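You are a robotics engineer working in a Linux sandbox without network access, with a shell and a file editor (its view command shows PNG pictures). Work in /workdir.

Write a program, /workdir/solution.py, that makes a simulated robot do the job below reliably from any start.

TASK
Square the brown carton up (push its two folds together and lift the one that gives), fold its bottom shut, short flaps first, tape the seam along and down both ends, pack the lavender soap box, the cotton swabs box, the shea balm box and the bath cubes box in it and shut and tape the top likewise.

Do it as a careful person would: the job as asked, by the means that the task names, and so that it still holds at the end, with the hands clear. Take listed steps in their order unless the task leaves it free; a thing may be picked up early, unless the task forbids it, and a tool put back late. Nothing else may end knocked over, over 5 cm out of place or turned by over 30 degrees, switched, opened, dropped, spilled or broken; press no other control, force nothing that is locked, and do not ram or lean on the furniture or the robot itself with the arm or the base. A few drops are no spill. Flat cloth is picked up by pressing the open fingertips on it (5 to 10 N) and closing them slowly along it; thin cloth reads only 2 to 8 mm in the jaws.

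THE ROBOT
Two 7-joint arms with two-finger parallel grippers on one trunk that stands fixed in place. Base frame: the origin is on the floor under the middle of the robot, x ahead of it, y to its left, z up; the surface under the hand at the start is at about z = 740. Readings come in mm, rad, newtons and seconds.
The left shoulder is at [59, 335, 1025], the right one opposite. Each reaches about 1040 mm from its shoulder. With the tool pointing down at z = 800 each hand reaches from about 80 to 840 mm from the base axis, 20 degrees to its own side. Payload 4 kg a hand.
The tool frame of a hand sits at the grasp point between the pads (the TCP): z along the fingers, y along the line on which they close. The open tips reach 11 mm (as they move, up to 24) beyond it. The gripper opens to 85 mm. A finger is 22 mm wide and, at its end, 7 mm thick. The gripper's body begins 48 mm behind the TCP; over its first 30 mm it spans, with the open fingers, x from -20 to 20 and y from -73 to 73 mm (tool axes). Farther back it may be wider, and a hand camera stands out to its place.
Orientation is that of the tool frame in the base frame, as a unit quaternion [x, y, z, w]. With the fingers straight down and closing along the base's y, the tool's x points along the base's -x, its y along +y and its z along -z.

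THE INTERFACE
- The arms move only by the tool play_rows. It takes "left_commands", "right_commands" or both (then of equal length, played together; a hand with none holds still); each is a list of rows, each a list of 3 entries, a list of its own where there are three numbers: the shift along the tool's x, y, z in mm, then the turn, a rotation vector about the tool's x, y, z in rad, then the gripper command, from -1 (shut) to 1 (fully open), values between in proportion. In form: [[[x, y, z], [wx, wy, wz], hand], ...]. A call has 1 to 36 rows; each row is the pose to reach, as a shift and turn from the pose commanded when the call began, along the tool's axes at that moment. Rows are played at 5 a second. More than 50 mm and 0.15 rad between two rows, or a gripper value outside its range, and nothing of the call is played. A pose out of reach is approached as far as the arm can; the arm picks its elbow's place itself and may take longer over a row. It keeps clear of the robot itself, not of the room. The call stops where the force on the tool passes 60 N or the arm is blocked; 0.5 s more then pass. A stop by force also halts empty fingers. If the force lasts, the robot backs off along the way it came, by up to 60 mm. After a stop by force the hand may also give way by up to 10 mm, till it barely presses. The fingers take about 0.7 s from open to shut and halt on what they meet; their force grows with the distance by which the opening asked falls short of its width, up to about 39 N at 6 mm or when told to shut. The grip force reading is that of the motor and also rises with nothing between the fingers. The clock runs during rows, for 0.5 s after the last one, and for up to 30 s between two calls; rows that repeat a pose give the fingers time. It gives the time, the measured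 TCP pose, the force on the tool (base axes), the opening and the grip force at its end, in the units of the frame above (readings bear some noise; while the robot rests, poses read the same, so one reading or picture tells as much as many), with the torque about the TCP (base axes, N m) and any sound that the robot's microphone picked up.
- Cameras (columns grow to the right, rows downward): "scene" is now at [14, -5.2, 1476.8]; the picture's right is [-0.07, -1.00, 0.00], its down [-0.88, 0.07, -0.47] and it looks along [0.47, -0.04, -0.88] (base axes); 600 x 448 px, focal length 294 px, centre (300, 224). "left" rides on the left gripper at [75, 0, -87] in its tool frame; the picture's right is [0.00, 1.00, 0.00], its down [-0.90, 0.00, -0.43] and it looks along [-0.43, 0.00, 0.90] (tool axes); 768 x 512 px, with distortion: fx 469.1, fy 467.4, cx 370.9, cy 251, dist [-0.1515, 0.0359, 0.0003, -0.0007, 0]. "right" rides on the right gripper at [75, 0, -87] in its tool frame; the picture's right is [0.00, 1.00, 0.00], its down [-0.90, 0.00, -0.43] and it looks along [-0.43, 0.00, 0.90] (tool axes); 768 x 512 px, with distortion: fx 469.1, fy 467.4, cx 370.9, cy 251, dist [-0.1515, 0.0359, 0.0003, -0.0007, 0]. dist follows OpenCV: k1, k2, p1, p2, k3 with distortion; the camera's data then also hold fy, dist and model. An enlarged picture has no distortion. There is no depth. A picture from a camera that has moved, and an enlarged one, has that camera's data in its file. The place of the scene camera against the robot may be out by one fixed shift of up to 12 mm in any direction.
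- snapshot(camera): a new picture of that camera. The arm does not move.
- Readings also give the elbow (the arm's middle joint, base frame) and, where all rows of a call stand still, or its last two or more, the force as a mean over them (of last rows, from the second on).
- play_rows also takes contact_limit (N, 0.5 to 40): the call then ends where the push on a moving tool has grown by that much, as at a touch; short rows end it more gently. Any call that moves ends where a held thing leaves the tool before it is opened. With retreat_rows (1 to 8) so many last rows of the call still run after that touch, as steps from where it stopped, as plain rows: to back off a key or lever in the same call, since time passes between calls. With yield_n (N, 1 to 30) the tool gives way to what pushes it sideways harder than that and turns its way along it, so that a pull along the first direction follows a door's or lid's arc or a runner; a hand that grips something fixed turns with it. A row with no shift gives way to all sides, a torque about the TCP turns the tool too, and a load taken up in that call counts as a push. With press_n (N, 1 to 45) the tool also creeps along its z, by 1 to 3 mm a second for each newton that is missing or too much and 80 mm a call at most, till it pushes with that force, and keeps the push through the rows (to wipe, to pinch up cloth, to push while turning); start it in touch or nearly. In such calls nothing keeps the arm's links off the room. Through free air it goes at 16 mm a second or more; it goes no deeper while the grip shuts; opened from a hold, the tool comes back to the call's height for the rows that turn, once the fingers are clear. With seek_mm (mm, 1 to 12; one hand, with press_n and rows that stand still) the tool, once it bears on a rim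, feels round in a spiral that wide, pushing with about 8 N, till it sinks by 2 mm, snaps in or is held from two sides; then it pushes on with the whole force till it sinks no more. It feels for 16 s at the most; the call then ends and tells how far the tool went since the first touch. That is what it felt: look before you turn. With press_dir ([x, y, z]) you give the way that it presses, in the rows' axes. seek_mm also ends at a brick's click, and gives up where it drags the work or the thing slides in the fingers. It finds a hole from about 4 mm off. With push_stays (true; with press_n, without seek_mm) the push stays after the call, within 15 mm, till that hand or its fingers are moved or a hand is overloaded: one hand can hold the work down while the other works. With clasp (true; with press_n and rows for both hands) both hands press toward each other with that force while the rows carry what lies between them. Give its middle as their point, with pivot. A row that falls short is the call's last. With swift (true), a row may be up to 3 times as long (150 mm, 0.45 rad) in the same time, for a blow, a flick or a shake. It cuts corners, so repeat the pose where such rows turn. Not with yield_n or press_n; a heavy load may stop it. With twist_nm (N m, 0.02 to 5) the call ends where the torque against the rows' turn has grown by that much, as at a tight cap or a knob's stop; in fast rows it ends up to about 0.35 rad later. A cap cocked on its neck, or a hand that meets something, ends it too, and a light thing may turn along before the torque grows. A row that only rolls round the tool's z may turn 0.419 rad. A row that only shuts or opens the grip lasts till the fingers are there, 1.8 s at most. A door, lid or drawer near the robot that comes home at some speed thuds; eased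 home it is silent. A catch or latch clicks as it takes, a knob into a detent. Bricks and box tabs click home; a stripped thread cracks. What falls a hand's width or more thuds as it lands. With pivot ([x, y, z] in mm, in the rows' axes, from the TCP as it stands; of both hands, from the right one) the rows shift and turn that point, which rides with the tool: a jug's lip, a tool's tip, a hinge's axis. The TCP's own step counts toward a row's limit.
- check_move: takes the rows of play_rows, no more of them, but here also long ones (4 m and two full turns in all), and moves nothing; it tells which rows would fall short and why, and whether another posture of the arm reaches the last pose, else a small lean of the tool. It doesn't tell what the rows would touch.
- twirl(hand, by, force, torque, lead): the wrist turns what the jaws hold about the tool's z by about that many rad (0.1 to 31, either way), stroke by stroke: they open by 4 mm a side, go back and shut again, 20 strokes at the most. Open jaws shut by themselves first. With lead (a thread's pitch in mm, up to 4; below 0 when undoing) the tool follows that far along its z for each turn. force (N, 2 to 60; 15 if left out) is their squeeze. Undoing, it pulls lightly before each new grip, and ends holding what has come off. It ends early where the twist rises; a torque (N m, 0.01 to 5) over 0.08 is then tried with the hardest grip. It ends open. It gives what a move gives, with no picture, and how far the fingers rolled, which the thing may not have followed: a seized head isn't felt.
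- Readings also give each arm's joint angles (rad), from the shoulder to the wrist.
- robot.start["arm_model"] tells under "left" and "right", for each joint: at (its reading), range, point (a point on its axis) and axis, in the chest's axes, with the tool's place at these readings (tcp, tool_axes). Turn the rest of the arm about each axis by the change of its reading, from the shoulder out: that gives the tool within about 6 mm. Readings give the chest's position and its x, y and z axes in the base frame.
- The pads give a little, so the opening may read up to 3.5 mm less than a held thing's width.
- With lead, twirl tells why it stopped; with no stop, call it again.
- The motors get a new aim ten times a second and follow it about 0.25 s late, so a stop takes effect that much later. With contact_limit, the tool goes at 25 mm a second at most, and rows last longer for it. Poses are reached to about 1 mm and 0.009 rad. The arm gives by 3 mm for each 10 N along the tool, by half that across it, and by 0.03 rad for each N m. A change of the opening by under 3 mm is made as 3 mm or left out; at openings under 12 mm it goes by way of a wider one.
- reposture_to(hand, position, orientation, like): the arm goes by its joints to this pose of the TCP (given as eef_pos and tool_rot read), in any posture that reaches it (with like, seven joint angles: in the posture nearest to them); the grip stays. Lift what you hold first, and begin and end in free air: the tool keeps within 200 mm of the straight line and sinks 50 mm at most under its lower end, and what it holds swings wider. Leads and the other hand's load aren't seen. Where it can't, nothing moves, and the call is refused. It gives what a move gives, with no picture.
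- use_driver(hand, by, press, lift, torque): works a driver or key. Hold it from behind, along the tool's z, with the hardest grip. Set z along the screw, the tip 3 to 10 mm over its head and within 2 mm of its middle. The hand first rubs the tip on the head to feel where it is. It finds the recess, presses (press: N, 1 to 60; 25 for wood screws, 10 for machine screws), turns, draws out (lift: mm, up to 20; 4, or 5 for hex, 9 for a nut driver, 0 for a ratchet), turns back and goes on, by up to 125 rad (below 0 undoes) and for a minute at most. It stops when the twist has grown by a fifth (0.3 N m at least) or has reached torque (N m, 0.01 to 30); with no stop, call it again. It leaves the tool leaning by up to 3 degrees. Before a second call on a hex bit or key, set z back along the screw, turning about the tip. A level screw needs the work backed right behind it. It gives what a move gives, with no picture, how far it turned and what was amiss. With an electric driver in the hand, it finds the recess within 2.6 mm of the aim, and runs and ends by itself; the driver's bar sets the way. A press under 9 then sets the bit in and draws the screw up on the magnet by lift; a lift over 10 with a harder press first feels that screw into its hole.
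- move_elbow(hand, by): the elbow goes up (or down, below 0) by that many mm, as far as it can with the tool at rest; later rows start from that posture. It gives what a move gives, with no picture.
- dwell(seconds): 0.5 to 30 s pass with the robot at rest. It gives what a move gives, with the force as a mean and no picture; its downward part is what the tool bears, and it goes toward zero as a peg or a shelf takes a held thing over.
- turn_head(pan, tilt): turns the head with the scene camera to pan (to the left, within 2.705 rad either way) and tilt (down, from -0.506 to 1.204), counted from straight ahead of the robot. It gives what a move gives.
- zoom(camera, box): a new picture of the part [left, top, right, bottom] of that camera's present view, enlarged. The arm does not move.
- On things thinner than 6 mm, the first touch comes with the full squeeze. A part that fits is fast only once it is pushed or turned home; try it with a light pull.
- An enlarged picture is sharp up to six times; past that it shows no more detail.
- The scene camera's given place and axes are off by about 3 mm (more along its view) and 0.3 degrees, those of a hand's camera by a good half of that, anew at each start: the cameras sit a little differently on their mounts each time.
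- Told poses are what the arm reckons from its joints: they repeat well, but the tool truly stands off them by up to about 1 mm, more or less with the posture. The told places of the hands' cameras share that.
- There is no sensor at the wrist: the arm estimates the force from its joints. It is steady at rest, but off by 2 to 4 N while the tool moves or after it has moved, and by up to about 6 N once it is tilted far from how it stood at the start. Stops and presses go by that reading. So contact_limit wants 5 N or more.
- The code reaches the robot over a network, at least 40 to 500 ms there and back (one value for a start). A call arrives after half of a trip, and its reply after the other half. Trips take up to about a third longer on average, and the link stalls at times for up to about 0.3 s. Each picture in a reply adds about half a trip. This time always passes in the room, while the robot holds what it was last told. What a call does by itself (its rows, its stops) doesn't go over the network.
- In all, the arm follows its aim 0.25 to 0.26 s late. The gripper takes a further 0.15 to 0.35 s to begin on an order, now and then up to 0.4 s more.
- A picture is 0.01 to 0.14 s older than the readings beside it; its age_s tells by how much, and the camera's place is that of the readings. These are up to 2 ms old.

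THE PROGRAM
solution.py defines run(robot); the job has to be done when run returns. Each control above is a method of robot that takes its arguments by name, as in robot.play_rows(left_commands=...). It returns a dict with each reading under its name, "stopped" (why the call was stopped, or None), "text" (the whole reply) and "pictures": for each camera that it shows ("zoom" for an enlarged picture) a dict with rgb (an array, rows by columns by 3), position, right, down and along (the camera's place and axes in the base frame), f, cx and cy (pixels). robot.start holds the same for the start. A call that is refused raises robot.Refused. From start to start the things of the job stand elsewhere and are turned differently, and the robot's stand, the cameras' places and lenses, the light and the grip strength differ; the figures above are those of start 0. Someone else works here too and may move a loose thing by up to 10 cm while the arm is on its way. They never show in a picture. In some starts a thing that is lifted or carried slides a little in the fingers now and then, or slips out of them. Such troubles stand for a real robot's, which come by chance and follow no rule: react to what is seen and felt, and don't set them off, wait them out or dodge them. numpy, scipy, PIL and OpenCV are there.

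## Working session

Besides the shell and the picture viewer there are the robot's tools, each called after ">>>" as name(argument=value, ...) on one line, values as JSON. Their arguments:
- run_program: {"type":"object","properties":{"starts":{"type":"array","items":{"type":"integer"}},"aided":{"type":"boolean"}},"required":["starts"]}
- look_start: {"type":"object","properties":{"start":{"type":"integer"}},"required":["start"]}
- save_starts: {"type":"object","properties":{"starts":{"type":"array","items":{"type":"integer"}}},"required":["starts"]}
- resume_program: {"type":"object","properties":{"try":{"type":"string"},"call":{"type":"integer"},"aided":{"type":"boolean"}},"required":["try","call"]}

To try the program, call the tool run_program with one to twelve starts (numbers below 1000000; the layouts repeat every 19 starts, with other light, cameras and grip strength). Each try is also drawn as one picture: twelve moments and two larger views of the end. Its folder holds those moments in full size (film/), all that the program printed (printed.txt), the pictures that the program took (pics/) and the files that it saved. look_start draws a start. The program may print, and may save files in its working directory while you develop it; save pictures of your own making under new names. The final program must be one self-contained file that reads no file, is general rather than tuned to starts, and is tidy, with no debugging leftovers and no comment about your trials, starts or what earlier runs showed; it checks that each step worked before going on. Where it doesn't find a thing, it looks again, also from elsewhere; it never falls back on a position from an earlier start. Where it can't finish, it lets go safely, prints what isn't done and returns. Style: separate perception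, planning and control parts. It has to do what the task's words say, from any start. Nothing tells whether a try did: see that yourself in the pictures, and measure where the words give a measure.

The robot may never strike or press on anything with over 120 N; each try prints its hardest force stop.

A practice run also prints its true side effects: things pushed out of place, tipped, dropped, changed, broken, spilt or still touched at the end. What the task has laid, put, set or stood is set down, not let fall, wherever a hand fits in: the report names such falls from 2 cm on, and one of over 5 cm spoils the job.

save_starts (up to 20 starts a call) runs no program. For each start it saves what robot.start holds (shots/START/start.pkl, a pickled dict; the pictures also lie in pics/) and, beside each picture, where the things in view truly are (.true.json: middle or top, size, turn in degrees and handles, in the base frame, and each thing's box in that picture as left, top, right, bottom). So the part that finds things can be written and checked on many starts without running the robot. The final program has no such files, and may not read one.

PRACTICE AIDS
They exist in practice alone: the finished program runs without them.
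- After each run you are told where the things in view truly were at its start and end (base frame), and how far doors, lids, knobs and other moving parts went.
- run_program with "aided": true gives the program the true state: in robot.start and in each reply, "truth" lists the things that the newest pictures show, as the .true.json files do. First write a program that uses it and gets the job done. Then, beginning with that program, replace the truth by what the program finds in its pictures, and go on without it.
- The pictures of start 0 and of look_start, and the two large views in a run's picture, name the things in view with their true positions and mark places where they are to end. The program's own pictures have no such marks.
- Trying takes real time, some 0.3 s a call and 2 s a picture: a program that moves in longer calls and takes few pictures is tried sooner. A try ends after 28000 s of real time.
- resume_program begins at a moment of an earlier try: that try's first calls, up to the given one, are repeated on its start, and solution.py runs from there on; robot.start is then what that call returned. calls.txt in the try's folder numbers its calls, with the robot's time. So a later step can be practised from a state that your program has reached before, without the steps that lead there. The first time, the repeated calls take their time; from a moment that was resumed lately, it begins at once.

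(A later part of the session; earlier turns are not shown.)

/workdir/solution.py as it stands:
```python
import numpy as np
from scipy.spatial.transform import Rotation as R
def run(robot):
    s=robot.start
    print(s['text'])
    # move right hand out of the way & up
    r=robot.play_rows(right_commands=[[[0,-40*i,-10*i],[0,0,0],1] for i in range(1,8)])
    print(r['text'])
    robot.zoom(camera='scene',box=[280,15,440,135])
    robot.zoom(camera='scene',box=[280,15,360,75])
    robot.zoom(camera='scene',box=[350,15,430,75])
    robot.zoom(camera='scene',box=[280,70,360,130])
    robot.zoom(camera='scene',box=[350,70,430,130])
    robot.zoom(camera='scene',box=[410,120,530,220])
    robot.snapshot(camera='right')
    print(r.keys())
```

>>> run_program(starts=[0], aided=true)

```text
start 0: the program ran to its end; ended at 4 s after 8 calls; force stops 0; side effects: none; picture: runs/002_start0/film.png
truly, at the start (base frame, mm): brown carton middle [529.0, -145.0, 742.0], turned -95.0 degrees; lavender soap box middle [592.0, 80.0, 761.0], turned 34.0 degrees; brown carton inside top [484.0, -141.0, 818.0], turned -95.0 degrees; cotton swabs box middle [592.0, 238.0, 764.0], turned 34.0 degrees; shea balm box middle [666.0, 131.0, 764.0], turned 34.0 degrees; bath cubes box middle [518.0, 187.0, 762.0], turned 34.0 degrees; grey goods tray middle [592.0, 159.0, 746.0], turned 34.0 degrees; brown carton left wall middle [532.0, -110.0, 748.0], turned to 2.0 degrees (shut 90.0, open 0.0); brown carton back wall middle [515.0, -294.0, 751.0], turned to 178.0 degrees (shut 90.0, open 0.0); brown carton front bottom flap middle [440.0, -136.0, 742.0], turned to 0.0 degrees (shut 90.0, open 0.0); brown carton left bottom flap middle [448.0, -102.0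, 748.0], turned to 0.0 degrees (shut 90.0, open 0.0); brown carton back bottom flap middle [426.0, -286.0, 751.0], turned to 0.0 degrees (shut 90.0, open 0.0); brown carton front top flap middle [617.0, -153.0, 742.0], turned to 0.0 degrees (shut 90.0, open 0.0); brown carton left top flap middle [617.0, -118.0, 748.0], turned to 0.0 degrees (shut 90.0, open 0.0); brown carton back top flap middle [603.0, -303.0, 751.0], turned to 0.0 degrees (shut 90.0, open 0.0); carton leaflet middle [877.0, -251.0, 873.0], turned -92.0 degrees
truly, at the end (base frame, mm): brown carton middle [529.0, -145.0, 742.0], turned -95.0 degrees; lavender soap box middle [592.0, 80.0, 761.0], turned 34.0 degrees; brown carton inside top [484.0, -141.0, 818.0], turned -95.0 degrees; cotton swabs box middle [592.0, 238.0, 764.0], turned 34.0 degrees; shea balm box middle [666.0, 131.0, 764.0], turned 34.0 degrees; bath cubes box middle [518.0, 187.0, 762.0], turned 34.0 degrees; grey goods tray middle [592.0, 159.0, 746.0], turned 34.0 degrees; red tape gun middle [545.0, -559.0, 769.0], turned -2.0 degrees; brown carton right wall middle [511.0, -329.0, 744.0], turned to 2.0 degrees (shut 90.0, open 0.0); brown carton left bottom flap middle [448.0, -102.0, 748.0], turned to 0.0 degrees (shut 90.0, open 0.0); brown carton right top flap middle [596.0, -337.0, 744.0], turned to -0.0 degrees (shut 90.0, open 0.0); brown carton left wall middle [532.0, -110.0, 748.0], turned to 2.0 degrees (shut 90.0, open 0.0); brown carton back wall middle [515.0, -294.0, 751.0], turned to 178.0 degrees (shut 90.0, open 0.0); brown carton right bottom flap middle [427.0, -321.0, 744.0], turned to -0.0 degrees (shut 90.0, open 0.0); brown carton back top flap middle [603.0, -303.0, 751.0], turned to 0.0 degrees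 (shut 90.0, open 0.0); brown carton back bottom flap middle [426.0, -286.0, 751.0], turned to 0.0 degrees (shut 90.0, open 0.0)
truly, parts that move: brown carton left wall turns from 90 (shut) to 0 (open) degrees: 2 at the start, 2 to 2 on the way, 2 at the end; brown carton back wall turns from 90 (shut) to 0 (open) degrees: 178 at the start, 178 to 178 on the way, 178 at the end; brown carton front bottom flap turns from 90 (shut) to 0 (open) degrees: 0 at the start, 0 to 0 on the way, 0 at the end; brown carton left bottom flap turns from 90 (shut) to 0 (open) degrees: 0 at the start, 0 to 0 on the way, 0 at the end; brown carton back bottom flap turns from 90 (shut) to 0 (open) degrees: 0 at the start, 0 to 0 on the way, 0 at the end; brown carton front top flap turns from 90 (shut) to 0 (open) degrees: 0 at the start, 0 to 0 on the way, 0 at the end; brown carton left top flap turns from 90 (shut) to 0 (open) degrees: 0 at the start, 0 to 0 on the way, 0 at the end; brown carton back top flap turns from 90 (shut) to 0 (open) degrees: 0 at the start, 0 to 0 on the way, 0 at the end
time_s: 0.0
left_eef_pos: [504.7, 201.1, 1011.3]
left_tool_rot: [0.0, 1.0, 0.0, 0.0]
left_ft_force: [0.0, 0.0, 0.0]
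left_torque: [0.01, 0.01, 0.01]
left_opening: 85.0
left_gripper_force: 0.0
left_joint angles: [-0.138, 0.476, -0.656, 1.454, 0.295, 1.309, 2.602]
left_elbow: [247.2, 363.0, 1400.0]
right_eef_pos: [507.3, -194.8, 1048.9]
right_tool_rot: [0.0, 1.0, 0.0, 0.0]
right_ft_force: [-0.2, 0.2, 0.0]
right_torque: [-0.02, -0.02, 0.01]
right_opening: 85.0
right_gripper_force: 0.1
right_joint angles: [-0.225, 0.52, -0.874, 1.344, 0.394, 1.456, 2.515]
right_elbow: [257.8, -383.0, 1391.9]
chest position: [-0.1, -0.2, 1025.0]
chest axes: [[1.0, 0.0, 0.0], [0.0, 1.0, 0.0], [0.0, 0.0, 1.0]]
head pan, tilt: [-0.075, 1.079]
time_s: 2.8
left_eef_pos: [504.7, 201.1, 1011.3]
left_tool_rot: [0.0, 1.0, 0.0, 0.0]
left_ft_force: [0.0, 0.2, -0.1]
left_torque: [-0.03, 0.0, -0.05]
left_opening: 85.0
left_gripper_force: 0.0
left_joint angles: [-0.14, 0.476, -0.656, 1.454, 0.295, 1.309, 2.602]
left_elbow: [247.2, 363.0, 1400.0]
right_eef_pos: [507.9, -473.3, 1118.9]
right_tool_rot: [0.0, 1.0, 0.0, 0.0]
right_ft_force: [3.0, -2.5, 0.7]
right_torque: [0.36, 0.43, -0.06]
right_opening: 85.0
right_gripper_force: 0.0
right_joint angles: [-0.86, 0.572, -1.096, 1.124, 0.508, 1.71, 3.058]
right_elbow: [199.0, -505.1, 1381.9]
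right joints allow a turn about the tool's z of: [6.283, -0.349]
chest position: [-0.1, -0.2, 1025.0]
chest axes: [[1.0, 0.0, 0.0], [0.0, 1.0, 0.0], [0.0, 0.0, 1.0]]
head pan, tilt: [-0.075, 1.079]
dict_keys(['stopped', 'text', 'time_s', 'left_eef_pos', 'left_tool_rot', 'left_ft_force', 'left_torque', 'left_opening', 'left_gripper_force', 'left_joint angles', 'left_elbow', 'right_eef_pos', 'right_tool_rot', 'right_ft_force', 'right_torque', 'right_opening', 'right_gripper_force', 'right_joint angles', 'right_elbow', "right joints allow a turn about the tool's z of", 'chest position', 'chest axes', 'head pan, tilt', 'truth', 'pictures'])
```

```bash
cd /workdir; ls -R runs/002_start0; cat runs/002_start0/calls.txt; python3 -c "
from PIL import Image
import glob
for f in sorted(glob.glob('runs/002_start0/pics/*.png')): print(f,Image.open(f).size)"
```

```text
runs/002_start0:
calls.txt
film
film.png
pics
printed.txt
solution.py

runs/002_start0/film:
00_0s.png
01_0s.png
02_0s.png
03_0s.png
04_0s.png
05_0s.png
06_4s.png
07_4s.png
08_4s.png
09_4s.png
10_4s.png
11_4s.png

runs/002_start0/pics:
000_left.json
000_left.png
000_right.json
000_right.png
000_scene.json
000_scene.png
002_zoom.json
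002_zoom.png
003_zoom.json
003_zoom.png
004_zoom.json
004_zoom.png
005_zoom.json
005_zoom.png
006_zoom.json
006_zoom.png
007_zoom.json
007_zoom.png
008_right.json
008_right.png
1 2.8 s play_rows
2 2.9 s zoom
3 3.1 s zoom
4 3.3 s zoom
5 3.5 s zoom
6 3.7 s zoom
7 4.0 s zoom
8 4.2 s snapshot
runs/002_start0/pics/000_left.png (768, 512)
runs/002_start0/pics/000_right.png (768, 512)
runs/002_start0/pics/000_scene.png (600, 448)
runs/002_start0/pics/002_zoom.png (600, 448)
runs/002_start0/pics/003_zoom.png (600, 448)
runs/002_start0/pics/004_zoom.png (600, 448)
runs/002_start0/pics/005_zoom.png (600, 448)
runs/002_start0/pics/006_zoom.png (600, 448)
runs/002_start0/pics/007_zoom.png (600, 448)
runs/002_start0/pics/008_right.png (768, 512)
```

View /workdir/runs/002_start0/film.png

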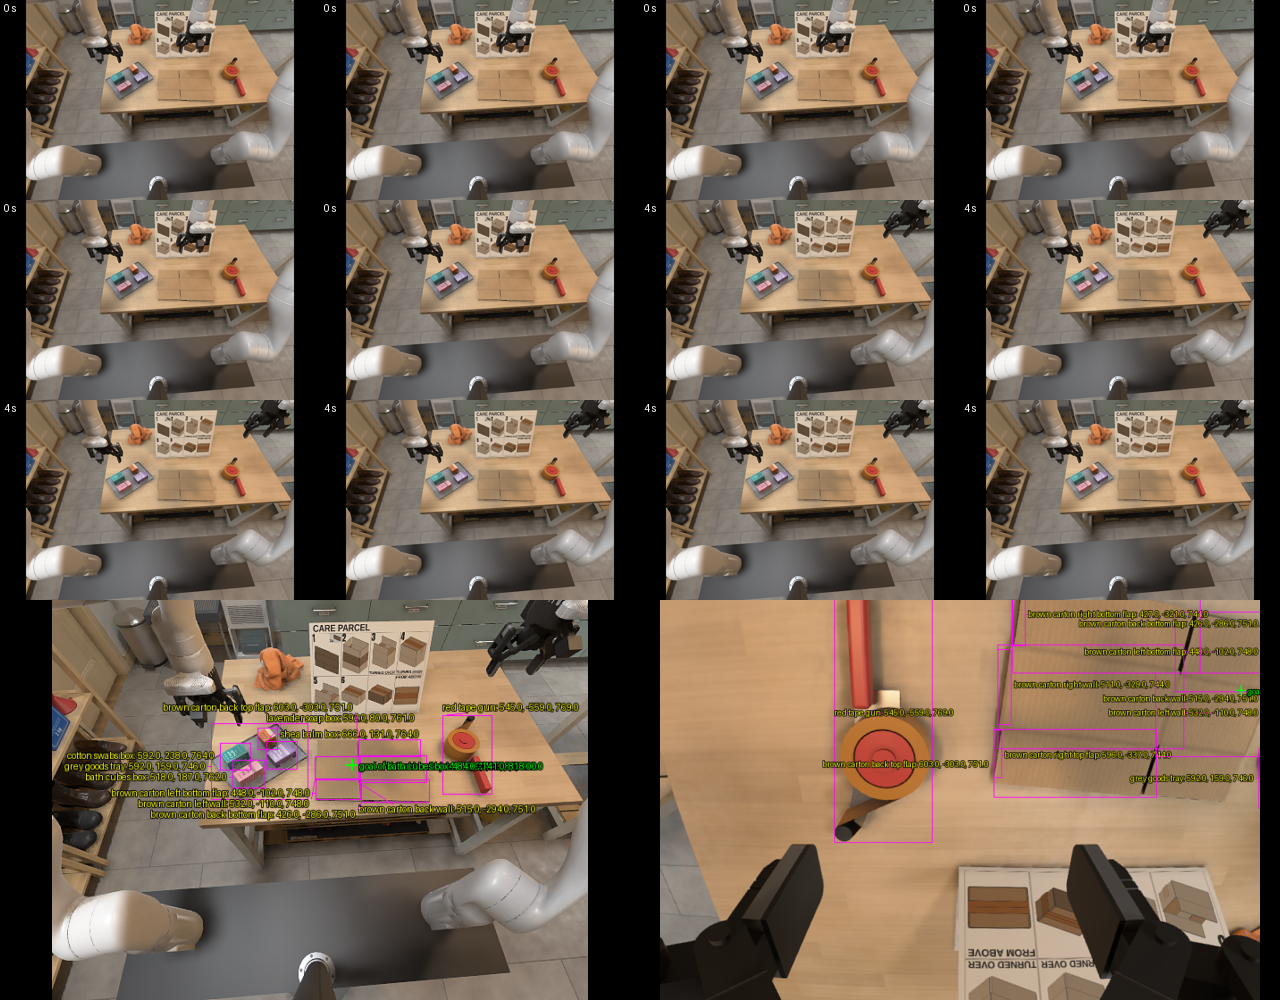

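```bash
cd /workdir; python3 -c "
from PIL import Image
ims=[Image.open(f'runs/002_start0/pics/00{i}_zoom.png') for i in (3,4,5,6,2,7)]
W=Image.new('RGB',(1200,448*3))
for i,im in enumerate(ims): W.paste(im,((i%2)*600,(i//2)*448))
W.save('v/a.png')
"
```

```text
(no output)
```

View /workdir/v/a.png

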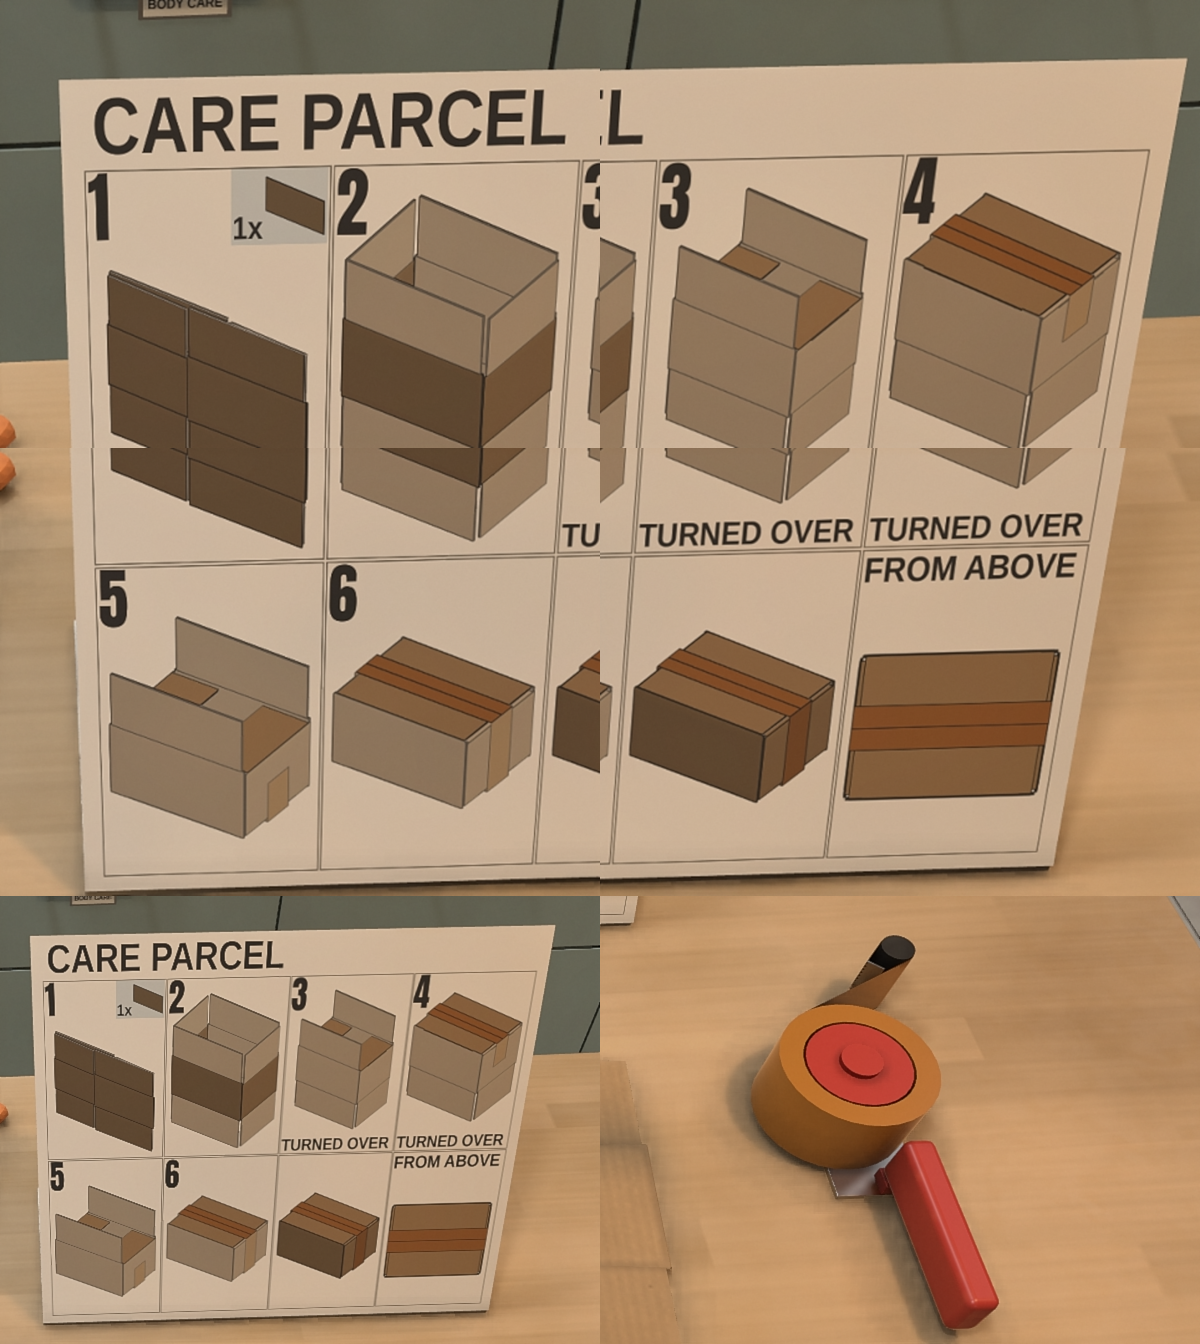

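View /workdir/runs/002_start0/pics/008_right.png

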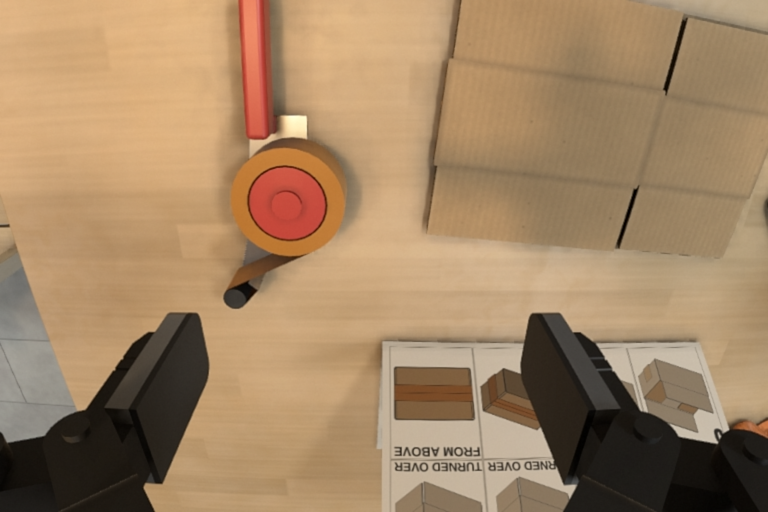

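```bash
cd /workdir; mkdir -p dev; cat > dev/lib.py <<'E'
import numpy as np, json
from scipy.spatial.transform import Rotation as Rot, Slerp
np.set_printoptions(precision=1, suppress=True, linewidth=200)
A=np.array
def unit(v):
    v=A(v,float); return v/np.linalg.norm(v)
def frame(z,y=None,x=None):
    z=unit(z)
    if y is not None:
        y=A(y,float); y=unit(y-z*(y@z)); x=np.cross(y,z)
    else:
        x=A(x,float); x=unit(x-z*(x@z)); y=np.cross(z,x)
    return np.column_stack([x,y,z])
def rot(axis,deg): return Rot.from_rotvec(unit(axis)*np.radians(deg)).as_matrix()
Z=A([0,0,1.]); X=A([1.,0,0]); Y=A([0,1.,0])
DOWN=frame(-Z,y=Y)
class Bot:
    def __init__(s,robot):
        s.r=robot; s.last=robot.start; s.p={}; s.R={}; s.g={}
        for h in ('left','right'):
            s.sync(h); s.g[h]=s.last[h+'_opening']/42.5-1
        s.n=0
    def meas(s,h): return A(s.last[h+'_eef_pos'],float),Rot.from_quat(s.last[h+'_tool_rot']).as_matrix()
    def sync(s,h): s.p[h],s.R[h]=s.meas(h)
    def F(s,h): return A(s.last[h+'_ft_force'])
    def rows(s,h,poses):
        p0,R0=s.p[h],s.R[h]
        return [[(R0.T@(p-p0)).tolist(),Rot.from_matrix(R0.T@R).as_rotvec().tolist(),float(np.clip(g,-1,1))] for p,R,g in poses]
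    def play(s,paths,**kw):
        n=max(len(v) for v in paths.values())
        for i in range(0,n,36):
            a={h+'_commands':s.rows(h,v[i:i+36]) for h,v in paths.items()}
            s.last=s.r.play_rows(**a,**kw); s.n+=1
            for h,v in paths.items(): s.p[h],s.R[h],s.g[h]=v[i:i+36][-1]
            if s.last['stopped'] or kw.get('press_n') or kw.get('yield_n'):
                for h in paths: s.sync(h)
            if s.last['stopped']:
                print('STOP',s.last['stopped']); break
        return s.last
    def go(s,left=None,right=None,step=45,ang=0.13,hold=0,**kw):
        """left/right: list of waypoints (p,R,g), None = keep"""
        W={h:(w if isinstance(w,list) else [w]) for h,w in (('left',left),('right',right)) if w is not None}
        m=max(len(w) for w in W.values())
        cur={h:(s.p[h],s.R[h],s.g[h]) for h in W}; paths={h:[] for h in W}
        for k in range(m):
            tg={}; n=1
            for h in W:
                w=W[h][min(k,len(W[h])-1)]; w=tuple(w)+(None,)*(3-len(w))
                t=tuple(c if v is None else v for c,v in zip(cur[h],w)); t=(A(t[0],float),t[1],t[2]); tg[h]=t
                n=max(n,int(np.ceil(np.linalg.norm(t[0]-cur[h][0])/step-1e-6)),int(np.ceil(Rot.from_matrix(cur[h][1].T@t[1]).magnitude()/ang-1e-6)))
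            for h in W:
                rv=Rot.from_matrix(cur[h][1].T@tg[h][1]).as_rotvec()
                for i in range(1,n+1):
                    f=i/n
                    paths[h].append((cur[h][0]+f*(tg[h][0]-cur[h][0]),cur[h][1]@Rot.from_rotvec(rv*f).as_matrix(),tg[h][2]))
                cur[h]=tg[h]
        for h in W: paths[h]+=[paths[h][-1]]*hold
        return s.play(paths,**kw)
    def st(s,tag=''):
        L=s.last; o=f'[{tag}] t={L["time_s"]}'
        for h in ('left','right'):
            p,R=s.meas(h)
            o+=f'\n    {h[0]} p={p} err={p-s.p[h]} rerr={np.degrees(Rot.from_matrix(s.R[h].T@R).magnitude()):.1f} F={s.F(h)} op={L[h+"_opening"]} gf={L[h+"_gripper_force"]} q={[round(v,2) for v in L[h+"_joint angles"]]}'
        print(o)
    def snap(s,cam):
        r=s.r.snapshot(camera=cam); s.note(r); return r['pictures'][cam]
    def zoom(s,cam,box):
        r=s.r.zoom(camera=cam,box=box); s.note(r); return r['pictures']['zoom']
    def note(s,r):
        s.T={t['name']:t for t in r.get('truth',[])}
def truth(r): return {t['name']:t for t in r.get('truth',[])}
def look_pose(target,dirn,dist,up):
    """tool pose so the hand camera looks along dirn at target; picture's up toward `up`"""
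    Cl=np.column_stack([[0,1,0],[-0.9023,0,-0.4311],[-0.4311,0,0.9023]])
    al=unit(dirn); dn=-A(up,float); dn=unit(dn-al*(dn@al)); rt=np.cross(dn,al)
    R=np.column_stack([rt,dn,al])@Cl.T
    R=Rot.from_matrix(R).as_matrix()
    return A(target)-al*dist-R@A([75,0,-87.]),R
E
cat > mk.sh <<'E'
#!/bin/bash
cd /workdir; cat dev/lib.py "$@" > solution.py
E
chmod +x mk.sh
cat > dev/e1.py <<'E'
def run(robot):
    b=Bot(robot)
    print(robot.start['truth'][0])
    g=A([545,-559,769.])
    nose=g+A([125,-35,0])
    for tgt,d,dist,up in [(g,[0,0,-1],330,-X),(nose,[0,0,-1],190,-X),(nose,[0.6,0.,-1],220,-X),(nose,[0,-1,-0.9],220,-X),(nose,[0,1,-0.9],220,-X),(g,[0,1,-0.8],300,-X),(g,[0,-1,-0.8],300,-X),(nose,[-.7,0,-1],220,-X)]:
        p,R=look_pose(tgt,d,dist,up)
        b.go(right=[(b.p['right']+Z*40,),(p+Z*60,R),(p,R)]); b.st()
        b.snap('right')
    print(b.T.get('red tape gun'))
    print(b.last['text'])
E
./mk.sh dev/e1.py
```

```text
(no output)
```

>>> run_program(starts=[0], aided=true)

```text
start 0: the program ran to its end; ended at 10 s after 16 calls; force stops 0; side effects: none; picture: runs/003_start0/film.png
truly, at the start (base frame, mm): brown carton middle [529.0, -145.0, 742.0], turned -95.0 degrees; lavender soap box middle [592.0, 80.0, 761.0], turned 34.0 degrees; brown carton inside top [484.0, -141.0, 818.0], turned -95.0 degrees; cotton swabs box middle [592.0, 238.0, 764.0], turned 34.0 degrees; shea balm box middle [666.0, 131.0, 764.0], turned 34.0 degrees; bath cubes box middle [518.0, 187.0, 762.0], turned 34.0 degrees; grey goods tray middle [592.0, 159.0, 746.0], turned 34.0 degrees; brown carton left wall middle [532.0, -110.0, 748.0], turned to 2.0 degrees (shut 90.0, open 0.0); brown carton back wall middle [515.0,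 -294.0, 751.0], turned to 178.0 degrees (shut 90.0, open 0.0); brown carton front bottom flap middle [440.0, -136.0, 742.0], turned to 0.0 degrees (shut 90.0, open 0.0); brown carton left bottom flap middle [448.0, -102.0, 748.0], turned to 0.0 degrees (shut 90.0, open 0.0); brown carton back bottom flap middle [426.0, -286.0, 751.0], turned to 0.0 degrees (shut 90.0, open 0.0); brown carton front top flap middle [617.0, -153.0, 742.0], turned to 0.0 degrees (shut 90.0, open 0.0); brown carton left top flap middle [617.0, -118.0, 748.0], turned to 0.0 degrees (shut 90.0, open 0.0); brown carton back top flap middle [603.0, -303.0, 751.0], turned to 0.0 degrees (shut 90.0, open 0.0); carton leaflet middle [877.0, -251.0, 873.0], turned -92.0 degrees
truly, at the end (base frame, mm): brown carton middle [529.0, -145.0, 742.0], turned -95.0 degrees; lavender soap box middle [592.0, 80.0, 761.0], turned 34.0 degrees; brown carton inside top [484.0, -141.0, 818.0], turned -95.0 degrees; cotton swabs box middle [592.0, 238.0, 764.0], turned 34.0 degrees; shea balm box middle [666.0, 131.0, 764.0], turned 34.0 degrees; bath cubes box middle [518.0, 187.0, 762.0], turned 34.0 degrees; grey goods tray middle [592.0, 159.0, 746.0], turned 34.0 degrees; red tape gun middle [545.0, -559.0, 769.0], turned -2.0 degrees; brown carton back wall middle [515.0, -294.0, 751.0], turned to 178.0 degrees (shut 90.0, open 0.0); brown carton back top flap middle [603.0, -303.0, 751.0], turned to 0.0 degrees (shut 90.0, open 0.0); brown carton back bottom flap middle [426.0, -286.0, 751.0], turned to 0.0 degrees (shut 90.0, open 0.0); brown carton left bottom flap middle [448.0, -102.0, 748.0], turned to 0.0 degrees (shut 90.0, open 0.0); brown carton left wall middle [532.0, -110.0, 748.0],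 turned to 2.0 degrees (shut 90.0, open 0.0); brown carton left top flap middle [617.0, -118.0, 748.0], turned to 0.0 degrees (shut 90.0, open 0.0); brown carton front bottom flap middle [440.0, -136.0, 742.0], turned to 0.0 degrees (shut 90.0, open 0.0)
truly, parts that move: brown carton left wall turns from 90 (shut) to 0 (open) degrees: 2 at the start, 2 to 2 on the way, 2 at the end; brown carton back wall turns from 90 (shut) to 0 (open) degrees: 178 at the start, 178 to 178 on the way, 178 at the end; brown carton front bottom flap turns from 90 (shut) to 0 (open) degrees: 0 at the start, 0 to 0 on the way, 0 at the end; brown carton left bottom flap turns from 90 (shut) to 0 (open) degrees: 0 at the start, 0 to 0 on the way, 0 at the end; brown carton back bottom flap turns from 90 (shut) to 0 (open) degrees: 0 at the start, 0 to 0 on the way, 0 at the end; brown carton front top flap turns from 90 (shut) to 0 (open) degrees: 0 at the start, 0 to 0 on the way, 0 at the end; brown carton left top flap turns from 90 (shut) to 0 (open) degrees: 0 at the start, 0 to 0 on the way, 0 at the end; brown carton back top flap turns from 90 (shut) to 0 (open) degrees: 0 at the start, 0 to 0 on the way, 0 at the end
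.1 q=[-0.14, 0.48, -0.66, 1.45, 0.29, 1.31, 2.6]
    r p=[ 552.  -455.9 1067.4] err=[-148.2   57.   225.4] rerr=48.5 F=[ 1.2 -1.4 -1.2] op=85.0 gf=0.0 q=[-0.48, 0.86, -0.9, 0.72, 0.62, 2.05, 3.05]
[] t=6.6
    l p=[ 504.7  201.1 1011.3] err=[0. 0. 0.] rerr=0.0 F=[ 0.6  0.7 -0.4] op=85.0 gf=0.2 q=[-0.14, 0.48, -0.66, 1.45, 0.29, 1.31, 2.6]
    r p=[ 550.7 -459.2 1070. ] err=[-149.5  215.9  228. ] rerr=48.9 F=[ 1.  -1.1 -1.6] op=85.0 gf=0.1 q=[-0.49, 0.86, -0.9, 0.72, 0.62, 2.05, 3.06]
[] t=7.6
    l p=[ 504.8  200.8 1011.3] err=[ 0.1 -0.3  0. ] rerr=0.0 F=[ 0.4  0.6 -0.4] op=85.0 gf=0.0 q=[-0.14, 0.48, -0.66, 1.45, 0.29, 1.31, 2.6]
    r p=[ 546.1 -436.4 1087.8] err=[-29.1 270.3 200.6] rerr=52.4 F=[ 1.2 -1.3 -0.4] op=85.0 gf=0.1 q=[-0.43, 0.8, -0.79, 0.72, 0.52, 2.05, 3.06]
[] t=8.8
    l p=[ 504.7  200.9 1011.4] err=[ 0.  -0.2  0.1] rerr=0.0 F=[-0.2  1.1 -0.2] op=85.0 gf=0.0 q=[-0.14, 0.48, -0.66, 1.45, 0.29, 1.31, 2.6]
    r p=[ 543.7 -419.6 1099.2] err=[-31.5  -8.3 212. ] rerr=51.8 F=[ 0.8 -1.8 -0.6] op=85.0 gf=0.0 q=[-0.39, 0.76, -0.7, 0.72, 0.45, 2.05, 3.06]
[] t=9.8
    l p=[ 504.7  201.1 1011.3] err=[0. 0. 0.] rerr=0.0 F=[-0.1  1.  -0.2] op=85.0 gf=0.1 q=[-0.14, 0.48, -0.66, 1.45, 0.29, 1.31, 2.6]
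    r p=[ 542.  -423.5 1101.5] err=[-215.3  170.5  260.4] rerr=44.4 F=[ 0.8 -0.7 -0.5] op=85.0 gf=0.0 q=[-0.39, 0.76, -0.7, 0.72, 0.45, 2.05, 3.07]
{'name': 'red tape gun', 'centre': [545.0, -559.0, 769.0], 'size': [307.0, 125.0, 58.0], 'yaw': -2.0, 'tilt': 0, 'foot_top_z': [740.0, 798.0], 'handles': [[451.0, -574.0, 769.0]]}
time_s: 9.8
left_eef_pos: [504.7, 201.1, 1011.3]
left_tool_rot: [0.0, 1.0, 0.0, 0.0]
left_ft_force: [-0.1, 1.0, -0.2]
left_torque: [-0.31, 0.01, -0.07]
left_opening: 85.0
left_gripper_force: 0.1
left_joint angles: [-0.14, 0.476, -0.656, 1.454, 0.295, 1.309, 2.602]
left_elbow: [247.2, 363.0, 1400.0]
right_eef_pos: [542.0, -423.5, 1101.5]
right_tool_rot: [0.006, 0.99, -0.002, -0.14]
right_ft_force: [0.8, -0.7, -0.5]
right_torque: [0.1, 0.23, -0.15]
right_opening: 85.0
right_gripper_force: 0.0
right_joint angles: [-0.394, 0.757, -0.703, 0.723, 0.454, 2.053, 3.068]
right_elbow: [321.1, -446.1, 1332.9]
right hand out of reach, approached as far as the arm can: row 1 (row 1: joint 6, 7 at its end (1 is at the shoulder); short by 36.0 mm and 0.0 rad)
right joints allow a turn about the tool's z of: [6.283, 0.0]
chest position: [-0.1, -0.2, 1025.0]
chest axes: [[1.0, 0.0, 0.0], [0.0, 1.0, 0.0], [0.0, 0.0, 1.0]]
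head pan, tilt: [-0.075, 1.079]
```

```bash
cd /workdir; cat >> dev/lib.py <<'E'
class Kin:
    def __init__(s,start,h):
        m=start['arm_model'][h]; s.c=A(start['chest position']); s.C=A(start['chest axes']).T
        s.at=A(m['at']); s.lo,s.hi=A(m['range']).T
        s.pt=A(m['point'])@s.C.T+s.c; s.ax=A([unit(a) for a in m['axis']])@s.C.T
        s.tcp=s.C@A(m['tcp'])+s.c; s.R0=Rot.from_matrix(s.C@A(m['tool_axes']).T).as_matrix()
    def fk(s,q,full=False):
        R=np.eye(3); t=np.zeros(3); P=[]; Ax=[]
        Rs=Rot.from_rotvec(s.ax*(A(q)-s.at)[:,None]).as_matrix()
        for i in range(7):
            P.append(R@s.pt[i]+t); Ax.append(R@s.ax[i])
            t=t+R@(s.pt[i]-Rs[i]@s.pt[i]); R=R@Rs[i]
        p=R@s.tcp+t; Rt=R@s.R0
        if full: return p,Rt,A(P),A(Ax)
        return p,Rt
    def ik(s,p,R,q,it=40,lim=True,bias=None):
        q=A(q,float)
        for k in range(it):
            pc,Rc,P,Ax=s.fk(q,True)
            e=np.r_[(p-pc)/300,Rot.from_matrix(R@Rc.T).as_rotvec()]
            if np.linalg.norm(e)<1e-4 and (bias is None or k>it//2): break
            J=np.vstack([np.cross(Ax,pc-P).T/300,Ax.T])
            Ji=J.T@np.linalg.inv(J@J.T+1e-3*np.eye(6))
            dq=Ji@e
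            if bias is not None and k<it//2: dq+=(np.eye(7)-Ji@J)@bias(q)
            dq*=min(1,0.4/max(1e-9,np.abs(dq).max()))
            q=q+dq
            if lim: q=np.clip(q,s.lo,s.hi)
        return q,np.linalg.norm(e[:3])*300,np.linalg.norm(e[3:])
E
cat > dev/e1.py <<'E'
def run(robot):
    b=Bot(robot)
    g=A([545,-559,769.])
    nose=g+A([125,-35,0])
    b.go(right=[(A([480,-350,1050.]),frame(-Z,x=Y)),(A([480,-450,1050.]),frame(-Z,x=X))]); b.st(); print(b.last['text'])
    for tgt,d,dist,up in [(g,[0,0,-1],330,X),(nose,[0,0,-1],190,X),(nose,[0.6,0.,-1],220,X),(nose,[0,-1,-0.9],220,X),(nose,[0,1,-0.9],220,X),(g,[0,1,-0.8],300,X),(g,[0,-1,-0.8],300,X),(nose,[-.5,0,-1],220,X)]:
        p,R=look_pose(tgt,d,dist,up)
        b.go(right=[(b.p['right']+Z*40,),(p+Z*60,R),(p,R)]); b.st()
        b.snap('right')
E
./mk.sh dev/e1.py
cat > dev/t.py <<'E'
exec(open('dev/lib.py').read())
import pickle
S=pickle.load(open('shots/0/start.pkl','rb'))
k=Kin(S,'right')
print(k.fk([-0.86, 0.572, -1.096, 1.124, 0.508, 1.71, 3.058]))
print(k.fk([0]*7,True))
k=Kin(S,'left')
print(k.fk([0]*7,True))
E
python3 dev/t.py
```

```text
(array([ 508.3, -473. , 1119.5]), array([[-1., -0.,  0.],
       [-0.,  1., -0.],
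       [-0., -0., -1.]]))
(array([  59.6, -328.9, 2069.6]), array([[-1., -0., -0.],
       [ 0., -1., -0.],
       [-0., -0.,  1.]]), array([[  59.9, -330.2,  896.6],
       [  59.9, -335.5, 1025. ],
       [  59.9, -341.9, 1235.4],
       [  59.8, -335.6, 1445.7],
       [  59.8, -329.2, 1654.1],
       [  59.7, -329.1, 1760.1],
       [  59.7, -328.9, 1927.6]]), array([[ 0.,  0.,  1.],
       [ 0.,  1.,  0.],
       [ 0., -0., -1.],
       [ 0.,  1.,  0.],
       [ 0.,  0., -1.],
       [ 0.,  1.,  0.],
       [ 0.,  0., -1.]]))
(array([  59.8,  328.5, 2069.6]), array([[-1., -0., -0.],
       [ 0., -1., -0.],
       [-0., -0.,  1.]]), array([[  59.9,  329.8,  896.6],
       [  59.9,  335.1, 1025. ],
       [  59.9,  341.5, 1235.4],
       [  59.9,  335.2, 1445.7],
       [  59.8,  328.8, 1654.1],
       [  59.8,  328.6, 1760.1],
       [  59.8,  328.5, 1927.5]]), array([[ 0.,  0., -1.],
       [ 0.,  1.,  0.],
       [ 0., -0.,  1.],
       [-0.,  1., -0.],
       [-0., -0.,  1.],
       [-0.,  1.,  0.],
       [-0., -0.,  1.]]))
```

>>> run_program(starts=[0])

```text
start 0: the program ran to its end; ended at 30 s after 17 calls; force stops 0; side effects: none; picture: runs/004_start0/film.png
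truly, at the start (base frame, mm): brown carton middle [529.0, -145.0, 742.0], turned -95.0 degrees; lavender soap box middle [592.0, 80.0, 761.0], turned 34.0 degrees; brown carton inside top [484.0, -141.0, 818.0], turned -95.0 degrees; cotton swabs box middle [592.0, 238.0, 764.0], turned 34.0 degrees; shea balm box middle [666.0, 131.0, 764.0], turned 34.0 degrees; bath cubes box middle [518.0, 187.0, 762.0], turned 34.0 degrees; grey goods tray middle [592.0, 159.0, 746.0], turned 34.0 degrees; brown carton left wall middle [532.0, -110.0, 748.0], turned to 2.0 degrees (shut 90.0, open 0.0); brown carton back wall middle [515.0, -294.0, 751.0], turned to 178.0 degrees (shut 90.0, open 0.0); brown carton front bottom flap middle [440.0, -136.0, 742.0], turned to 0.0 degrees (shut 90.0, open 0.0); brown carton left bottom flap middle [448.0, -102.0, 748.0], turned to 0.0 degrees (shut 90.0, open 0.0); brown carton back bottom flap middle [426.0, -286.0, 751.0], turned to 0.0 degrees (shut 90.0, open 0.0); brown carton front top flap middle [617.0, -153.0, 742.0], turned to 0.0 degrees (shut 90.0, open 0.0); brown carton left top flap middle [617.0, -118.0, 748.0], turned to 0.0 degrees (shut 90.0, open 0.0); brown carton back top flap middle [603.0, -303.0, 751.0], turned to 0.0 degrees (shut 90.0, open 0.0); carton leaflet middle [877.0, -251.0, 873.0], turned -92.0 degrees
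truly, at the end (base frame, mm): brown carton middle [529.0, -145.0, 742.0], turned -95.0 degrees; lavender soap box middle [592.0, 80.0, 761.0], turned 34.0 degrees; brown carton inside top [484.0, -141.0, 818.0], turned -95.0 degrees; cotton swabs box middle [592.0, 238.0, 764.0], turned 34.0 degrees; shea balm box middle [666.0, 131.0, 764.0], turned 34.0 degrees; bath cubes box middle [518.0, 187.0, 762.0], turned 34.0 degrees; red tape gun middle [545.0, -559.0, 769.0], turned -2.0 degrees; brown carton right top flap middle [596.0, -337.0, 744.0], turned to -0.0 degrees (shut 90.0, open 0.0); grey goods tray middle [592.0, 159.0, 746.0], turned 34.0 degrees; brown carton back top flap middle [603.0, -303.0, 751.0], turned to 0.0 degrees (shut 90.0, open 0.0); brown carton back wall middle [515.0, -294.0, 751.0], turned to 178.0 degrees (shut 90.0, open 0.0); carton leaflet middle [877.0, -251.0, 873.0], turned -92.0 degrees; brown carton back bottom flap middle [426.0, -286.0, 751.0], turned to 0.0 degrees (shut 90.0, open 0.0); brown carton left bottom flap middle [448.0, -102.0, 748.0], turned to 0.0 degrees (shut 90.0, open 0.0); brown carton left wall middle [532.0, -110.0, 748.0], turned to 2.0 degrees (shut 90.0, open 0.0); brown carton left top flap middle [617.0, -118.0, 748.0], turned to 0.0 degrees (shut 90.0, open 0.0)
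truly, parts that move: brown carton left wall turns from 90 (shut) to 0 (open) degrees: 2 at the start, 2 to 2 on the way, 2 at the end; brown carton back wall turns from 90 (shut) to 0 (open) degrees: 178 at the start, 178 to 178 on the way, 178 at the end; brown carton front bottom flap turns from 90 (shut) to 0 (open) degrees: 0 at the start, 0 to 0 on the way, 0 at the end; brown carton left bottom flap turns from 90 (shut) to 0 (open) degrees: 0 at the start, 0 to 0 on the way, 0 at the end; brown carton back bottom flap turns from 90 (shut) to 0 (open) degrees: 0 at the start, 0 to 0 on the way, 0 at the end; brown carton front top flap turns from 90 (shut) to 0 (open) degrees: 0 at the start, 0 to 0 on the way, 0 at the end; brown carton left top flap turns from 90 (shut) to 0 (open) degrees: 0 at the start, 0 to 0 on the way, 0 at the end; brown carton back top flap turns from 90 (shut) to 0 (open) degrees: 0 at the start, 0 to 0 on the way, 0 at the end
about the tool's z of: [3.491, -3.665]
chest position: [-0.1, -0.2, 1025.0]
chest axes: [[1.0, 0.0, 0.0], [0.0, 1.0, 0.0], [0.0, 0.0, 1.0]]
head pan, tilt: [-0.075, 1.079]
[] t=7.9
    l p=[ 504.7  201.1 1011.3] err=[0. 0. 0.] rerr=0.0 F=[ 0.2  0.1 -0.7] op=85.0 gf=0.1 q=[-0.14, 0.48, -0.66, 1.45, 0.29, 1.31, 2.6]
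    r p=[ 514.4 -559.1  987.8] err=[-0.4 -0.1 -0.4] rerr=0.2 F=[ 1.8 -1.2  2. ] op=85.0 gf=0.2 q=[-0.73, 0.3, -0.14, 1.8, -0.33, 0.69, 0.82]
[] t=10.1
    l p=[ 504.7  201.1 1011.3] err=[0. 0. 0.] rerr=0.0 F=[ 0.6  0.1 -0.9] op=85.0 gf=0.1 q=[-0.14, 0.48, -0.66, 1.45, 0.29, 1.31, 2.6]
    r p=[ 640.5 -593.9  848. ] err=[ 0.7  0.1 -0.2] rerr=0.2 F=[ 1.4 -1.5  1.5] op=85.0 gf=0.0 q=[-0.62, 0.75, -0.14, 1.55, -0.28, 0.48, 0.76]
[] t=12.6
    l p=[ 504.7  201.3 1011.3] err=[0.  0.2 0. ] rerr=0.0 F=[-0.3  0.  -1.4] op=85.0 gf=0.1 q=[-0.14, 0.48, -0.66, 1.46, 0.29, 1.31, 2.6]
    r p=[ 588.6 -593.4  847.8] err=[0.6 0.6 0.7] rerr=0.1 F=[-0.5 -1.1  2.9] op=85.0 gf=0.1 q=[-1.43, 1.15, -1.03, 2.08, -0.14, -0.39, 1.26]
[] t=15.8
    l p=[ 504.7  201.1 1011.4] err=[0.  0.  0.1] rerr=0.0 F=[-0.5 -0.5  0.1] op=85.0 gf=0.1 q=[-0.14, 0.48, -0.66, 1.46, 0.29, 1.31, 2.6]
    r p=[ 639.4 -512.2  843. ] err=[-0.4  0.7  1. ] rerr=0.3 F=[-0.1 -0.9  2.3] op=85.0 gf=0.1 q=[-0.03, 0.83, -0.13, 1.86, -1.41, -0.86, 1.79]
[] t=19.7
    l p=[ 504.7  201.1 1011.4] err=[0.  0.  0.1] rerr=0.0 F=[-0.6 -1.   0.1] op=85.0 gf=0.0 q=[-0.14, 0.48, -0.66, 1.45, 0.29, 1.31, 2.6]
    r p=[ 639.3 -638.1  897.4] err=[-0.5 37.  55.4] rerr=22.1 F=[-0.9 -0.8  2.4] op=85.0 gf=0.0 q=[-1.07, 1.69, -2.29, 1.07, -1.55, -1.69, 3.06]
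[] t=21.9
    l p=[ 504.7  201.2 1011.3] err=[0.  0.1 0. ] rerr=0.0 F=[-1.1 -0.8 -0.1] op=85.0 gf=0.0 q=[-0.14, 0.48, -0.66, 1.45, 0.29, 1.31, 2.6]
    r p=[ 514.7 -649.6  951.2] err=[-0.1 57.1 64. ] rerr=22.2 F=[ 0.7 -1.7  3. ] op=85.0 gf=0.0 q=[-1.35, 1.64, -2.26, 1.31, -1.82, -1.76, 2.96]
[] t=26.2
    l p=[ 504.7  201.  1011.3] err=[ 0.  -0.1  0. ] rerr=0.0 F=[-1.8 -0.7 -0.6] op=85.0 gf=0.1 q=[-0.14, 0.48, -0.66, 1.45, 0.29, 1.31, 2.6]
    r p=[ 514.5 -375.8  840.1] err=[ -0.3  35.5 -47.1] rerr=22.4 F=[-0.9  0.6  1.5] op=85.0 gf=0.0 q=[0.26, 1.15, -0.48, 2.0, -1.57, -1.75, 1.48]
[] t=29.4
    l p=[ 504.7  201.2 1011.4] err=[0.  0.1 0.1] rerr=0.0 F=[-1.1  0.  -0.8] op=85.0 gf=0.1 q=[-0.14, 0.48, -0.66, 1.45, 0.29, 1.31, 2.6]
    r p=[ 691.3 -548.1  901.5] err=[-0.5 45.9 21.4] rerr=22.1 F=[ 1.7 -1.5  1.4] op=85.0 gf=0.0 q=[-0.41, 1.06, -0.76, 0.87, -2.1, -1.5, 2.94]
```

```bash
cd /workdir; cat > mont.py <<'E'
import sys
from PIL import Image, ImageDraw
import glob
out=sys.argv[1]; cols=int(sys.argv[2]); sc=float(sys.argv[3]); fs=sys.argv[4:]
ims=[Image.open(f).convert('RGB') for f in fs]
w=int(max(i.width for i in ims)*sc); h=int(max(i.height for i in ims)*sc)
W=Image.new('RGB',(w*cols,h*((len(ims)+cols-1)//cols)))
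for i,(f,im) in enumerate(zip(fs,ims)):
    im=im.resize((int(im.width*sc),int(im.height*sc)),Image.LANCZOS); ImageDraw.Draw(im).text((3,3),f.split('/')[-1],fill=(255,255,0))
    W.paste(im,((i%cols)*w,(i//cols)*h))
W.save(out)
E
python3 mont.py v/a.png 2 1 $(ls runs/004_start0/pics/*_right.png | tail -8 | head -4); python3 mont.py v/b.png 2 1 $(ls runs/004_start0/pics/*_right.png | tail -4)
```

```text
(no output)
```

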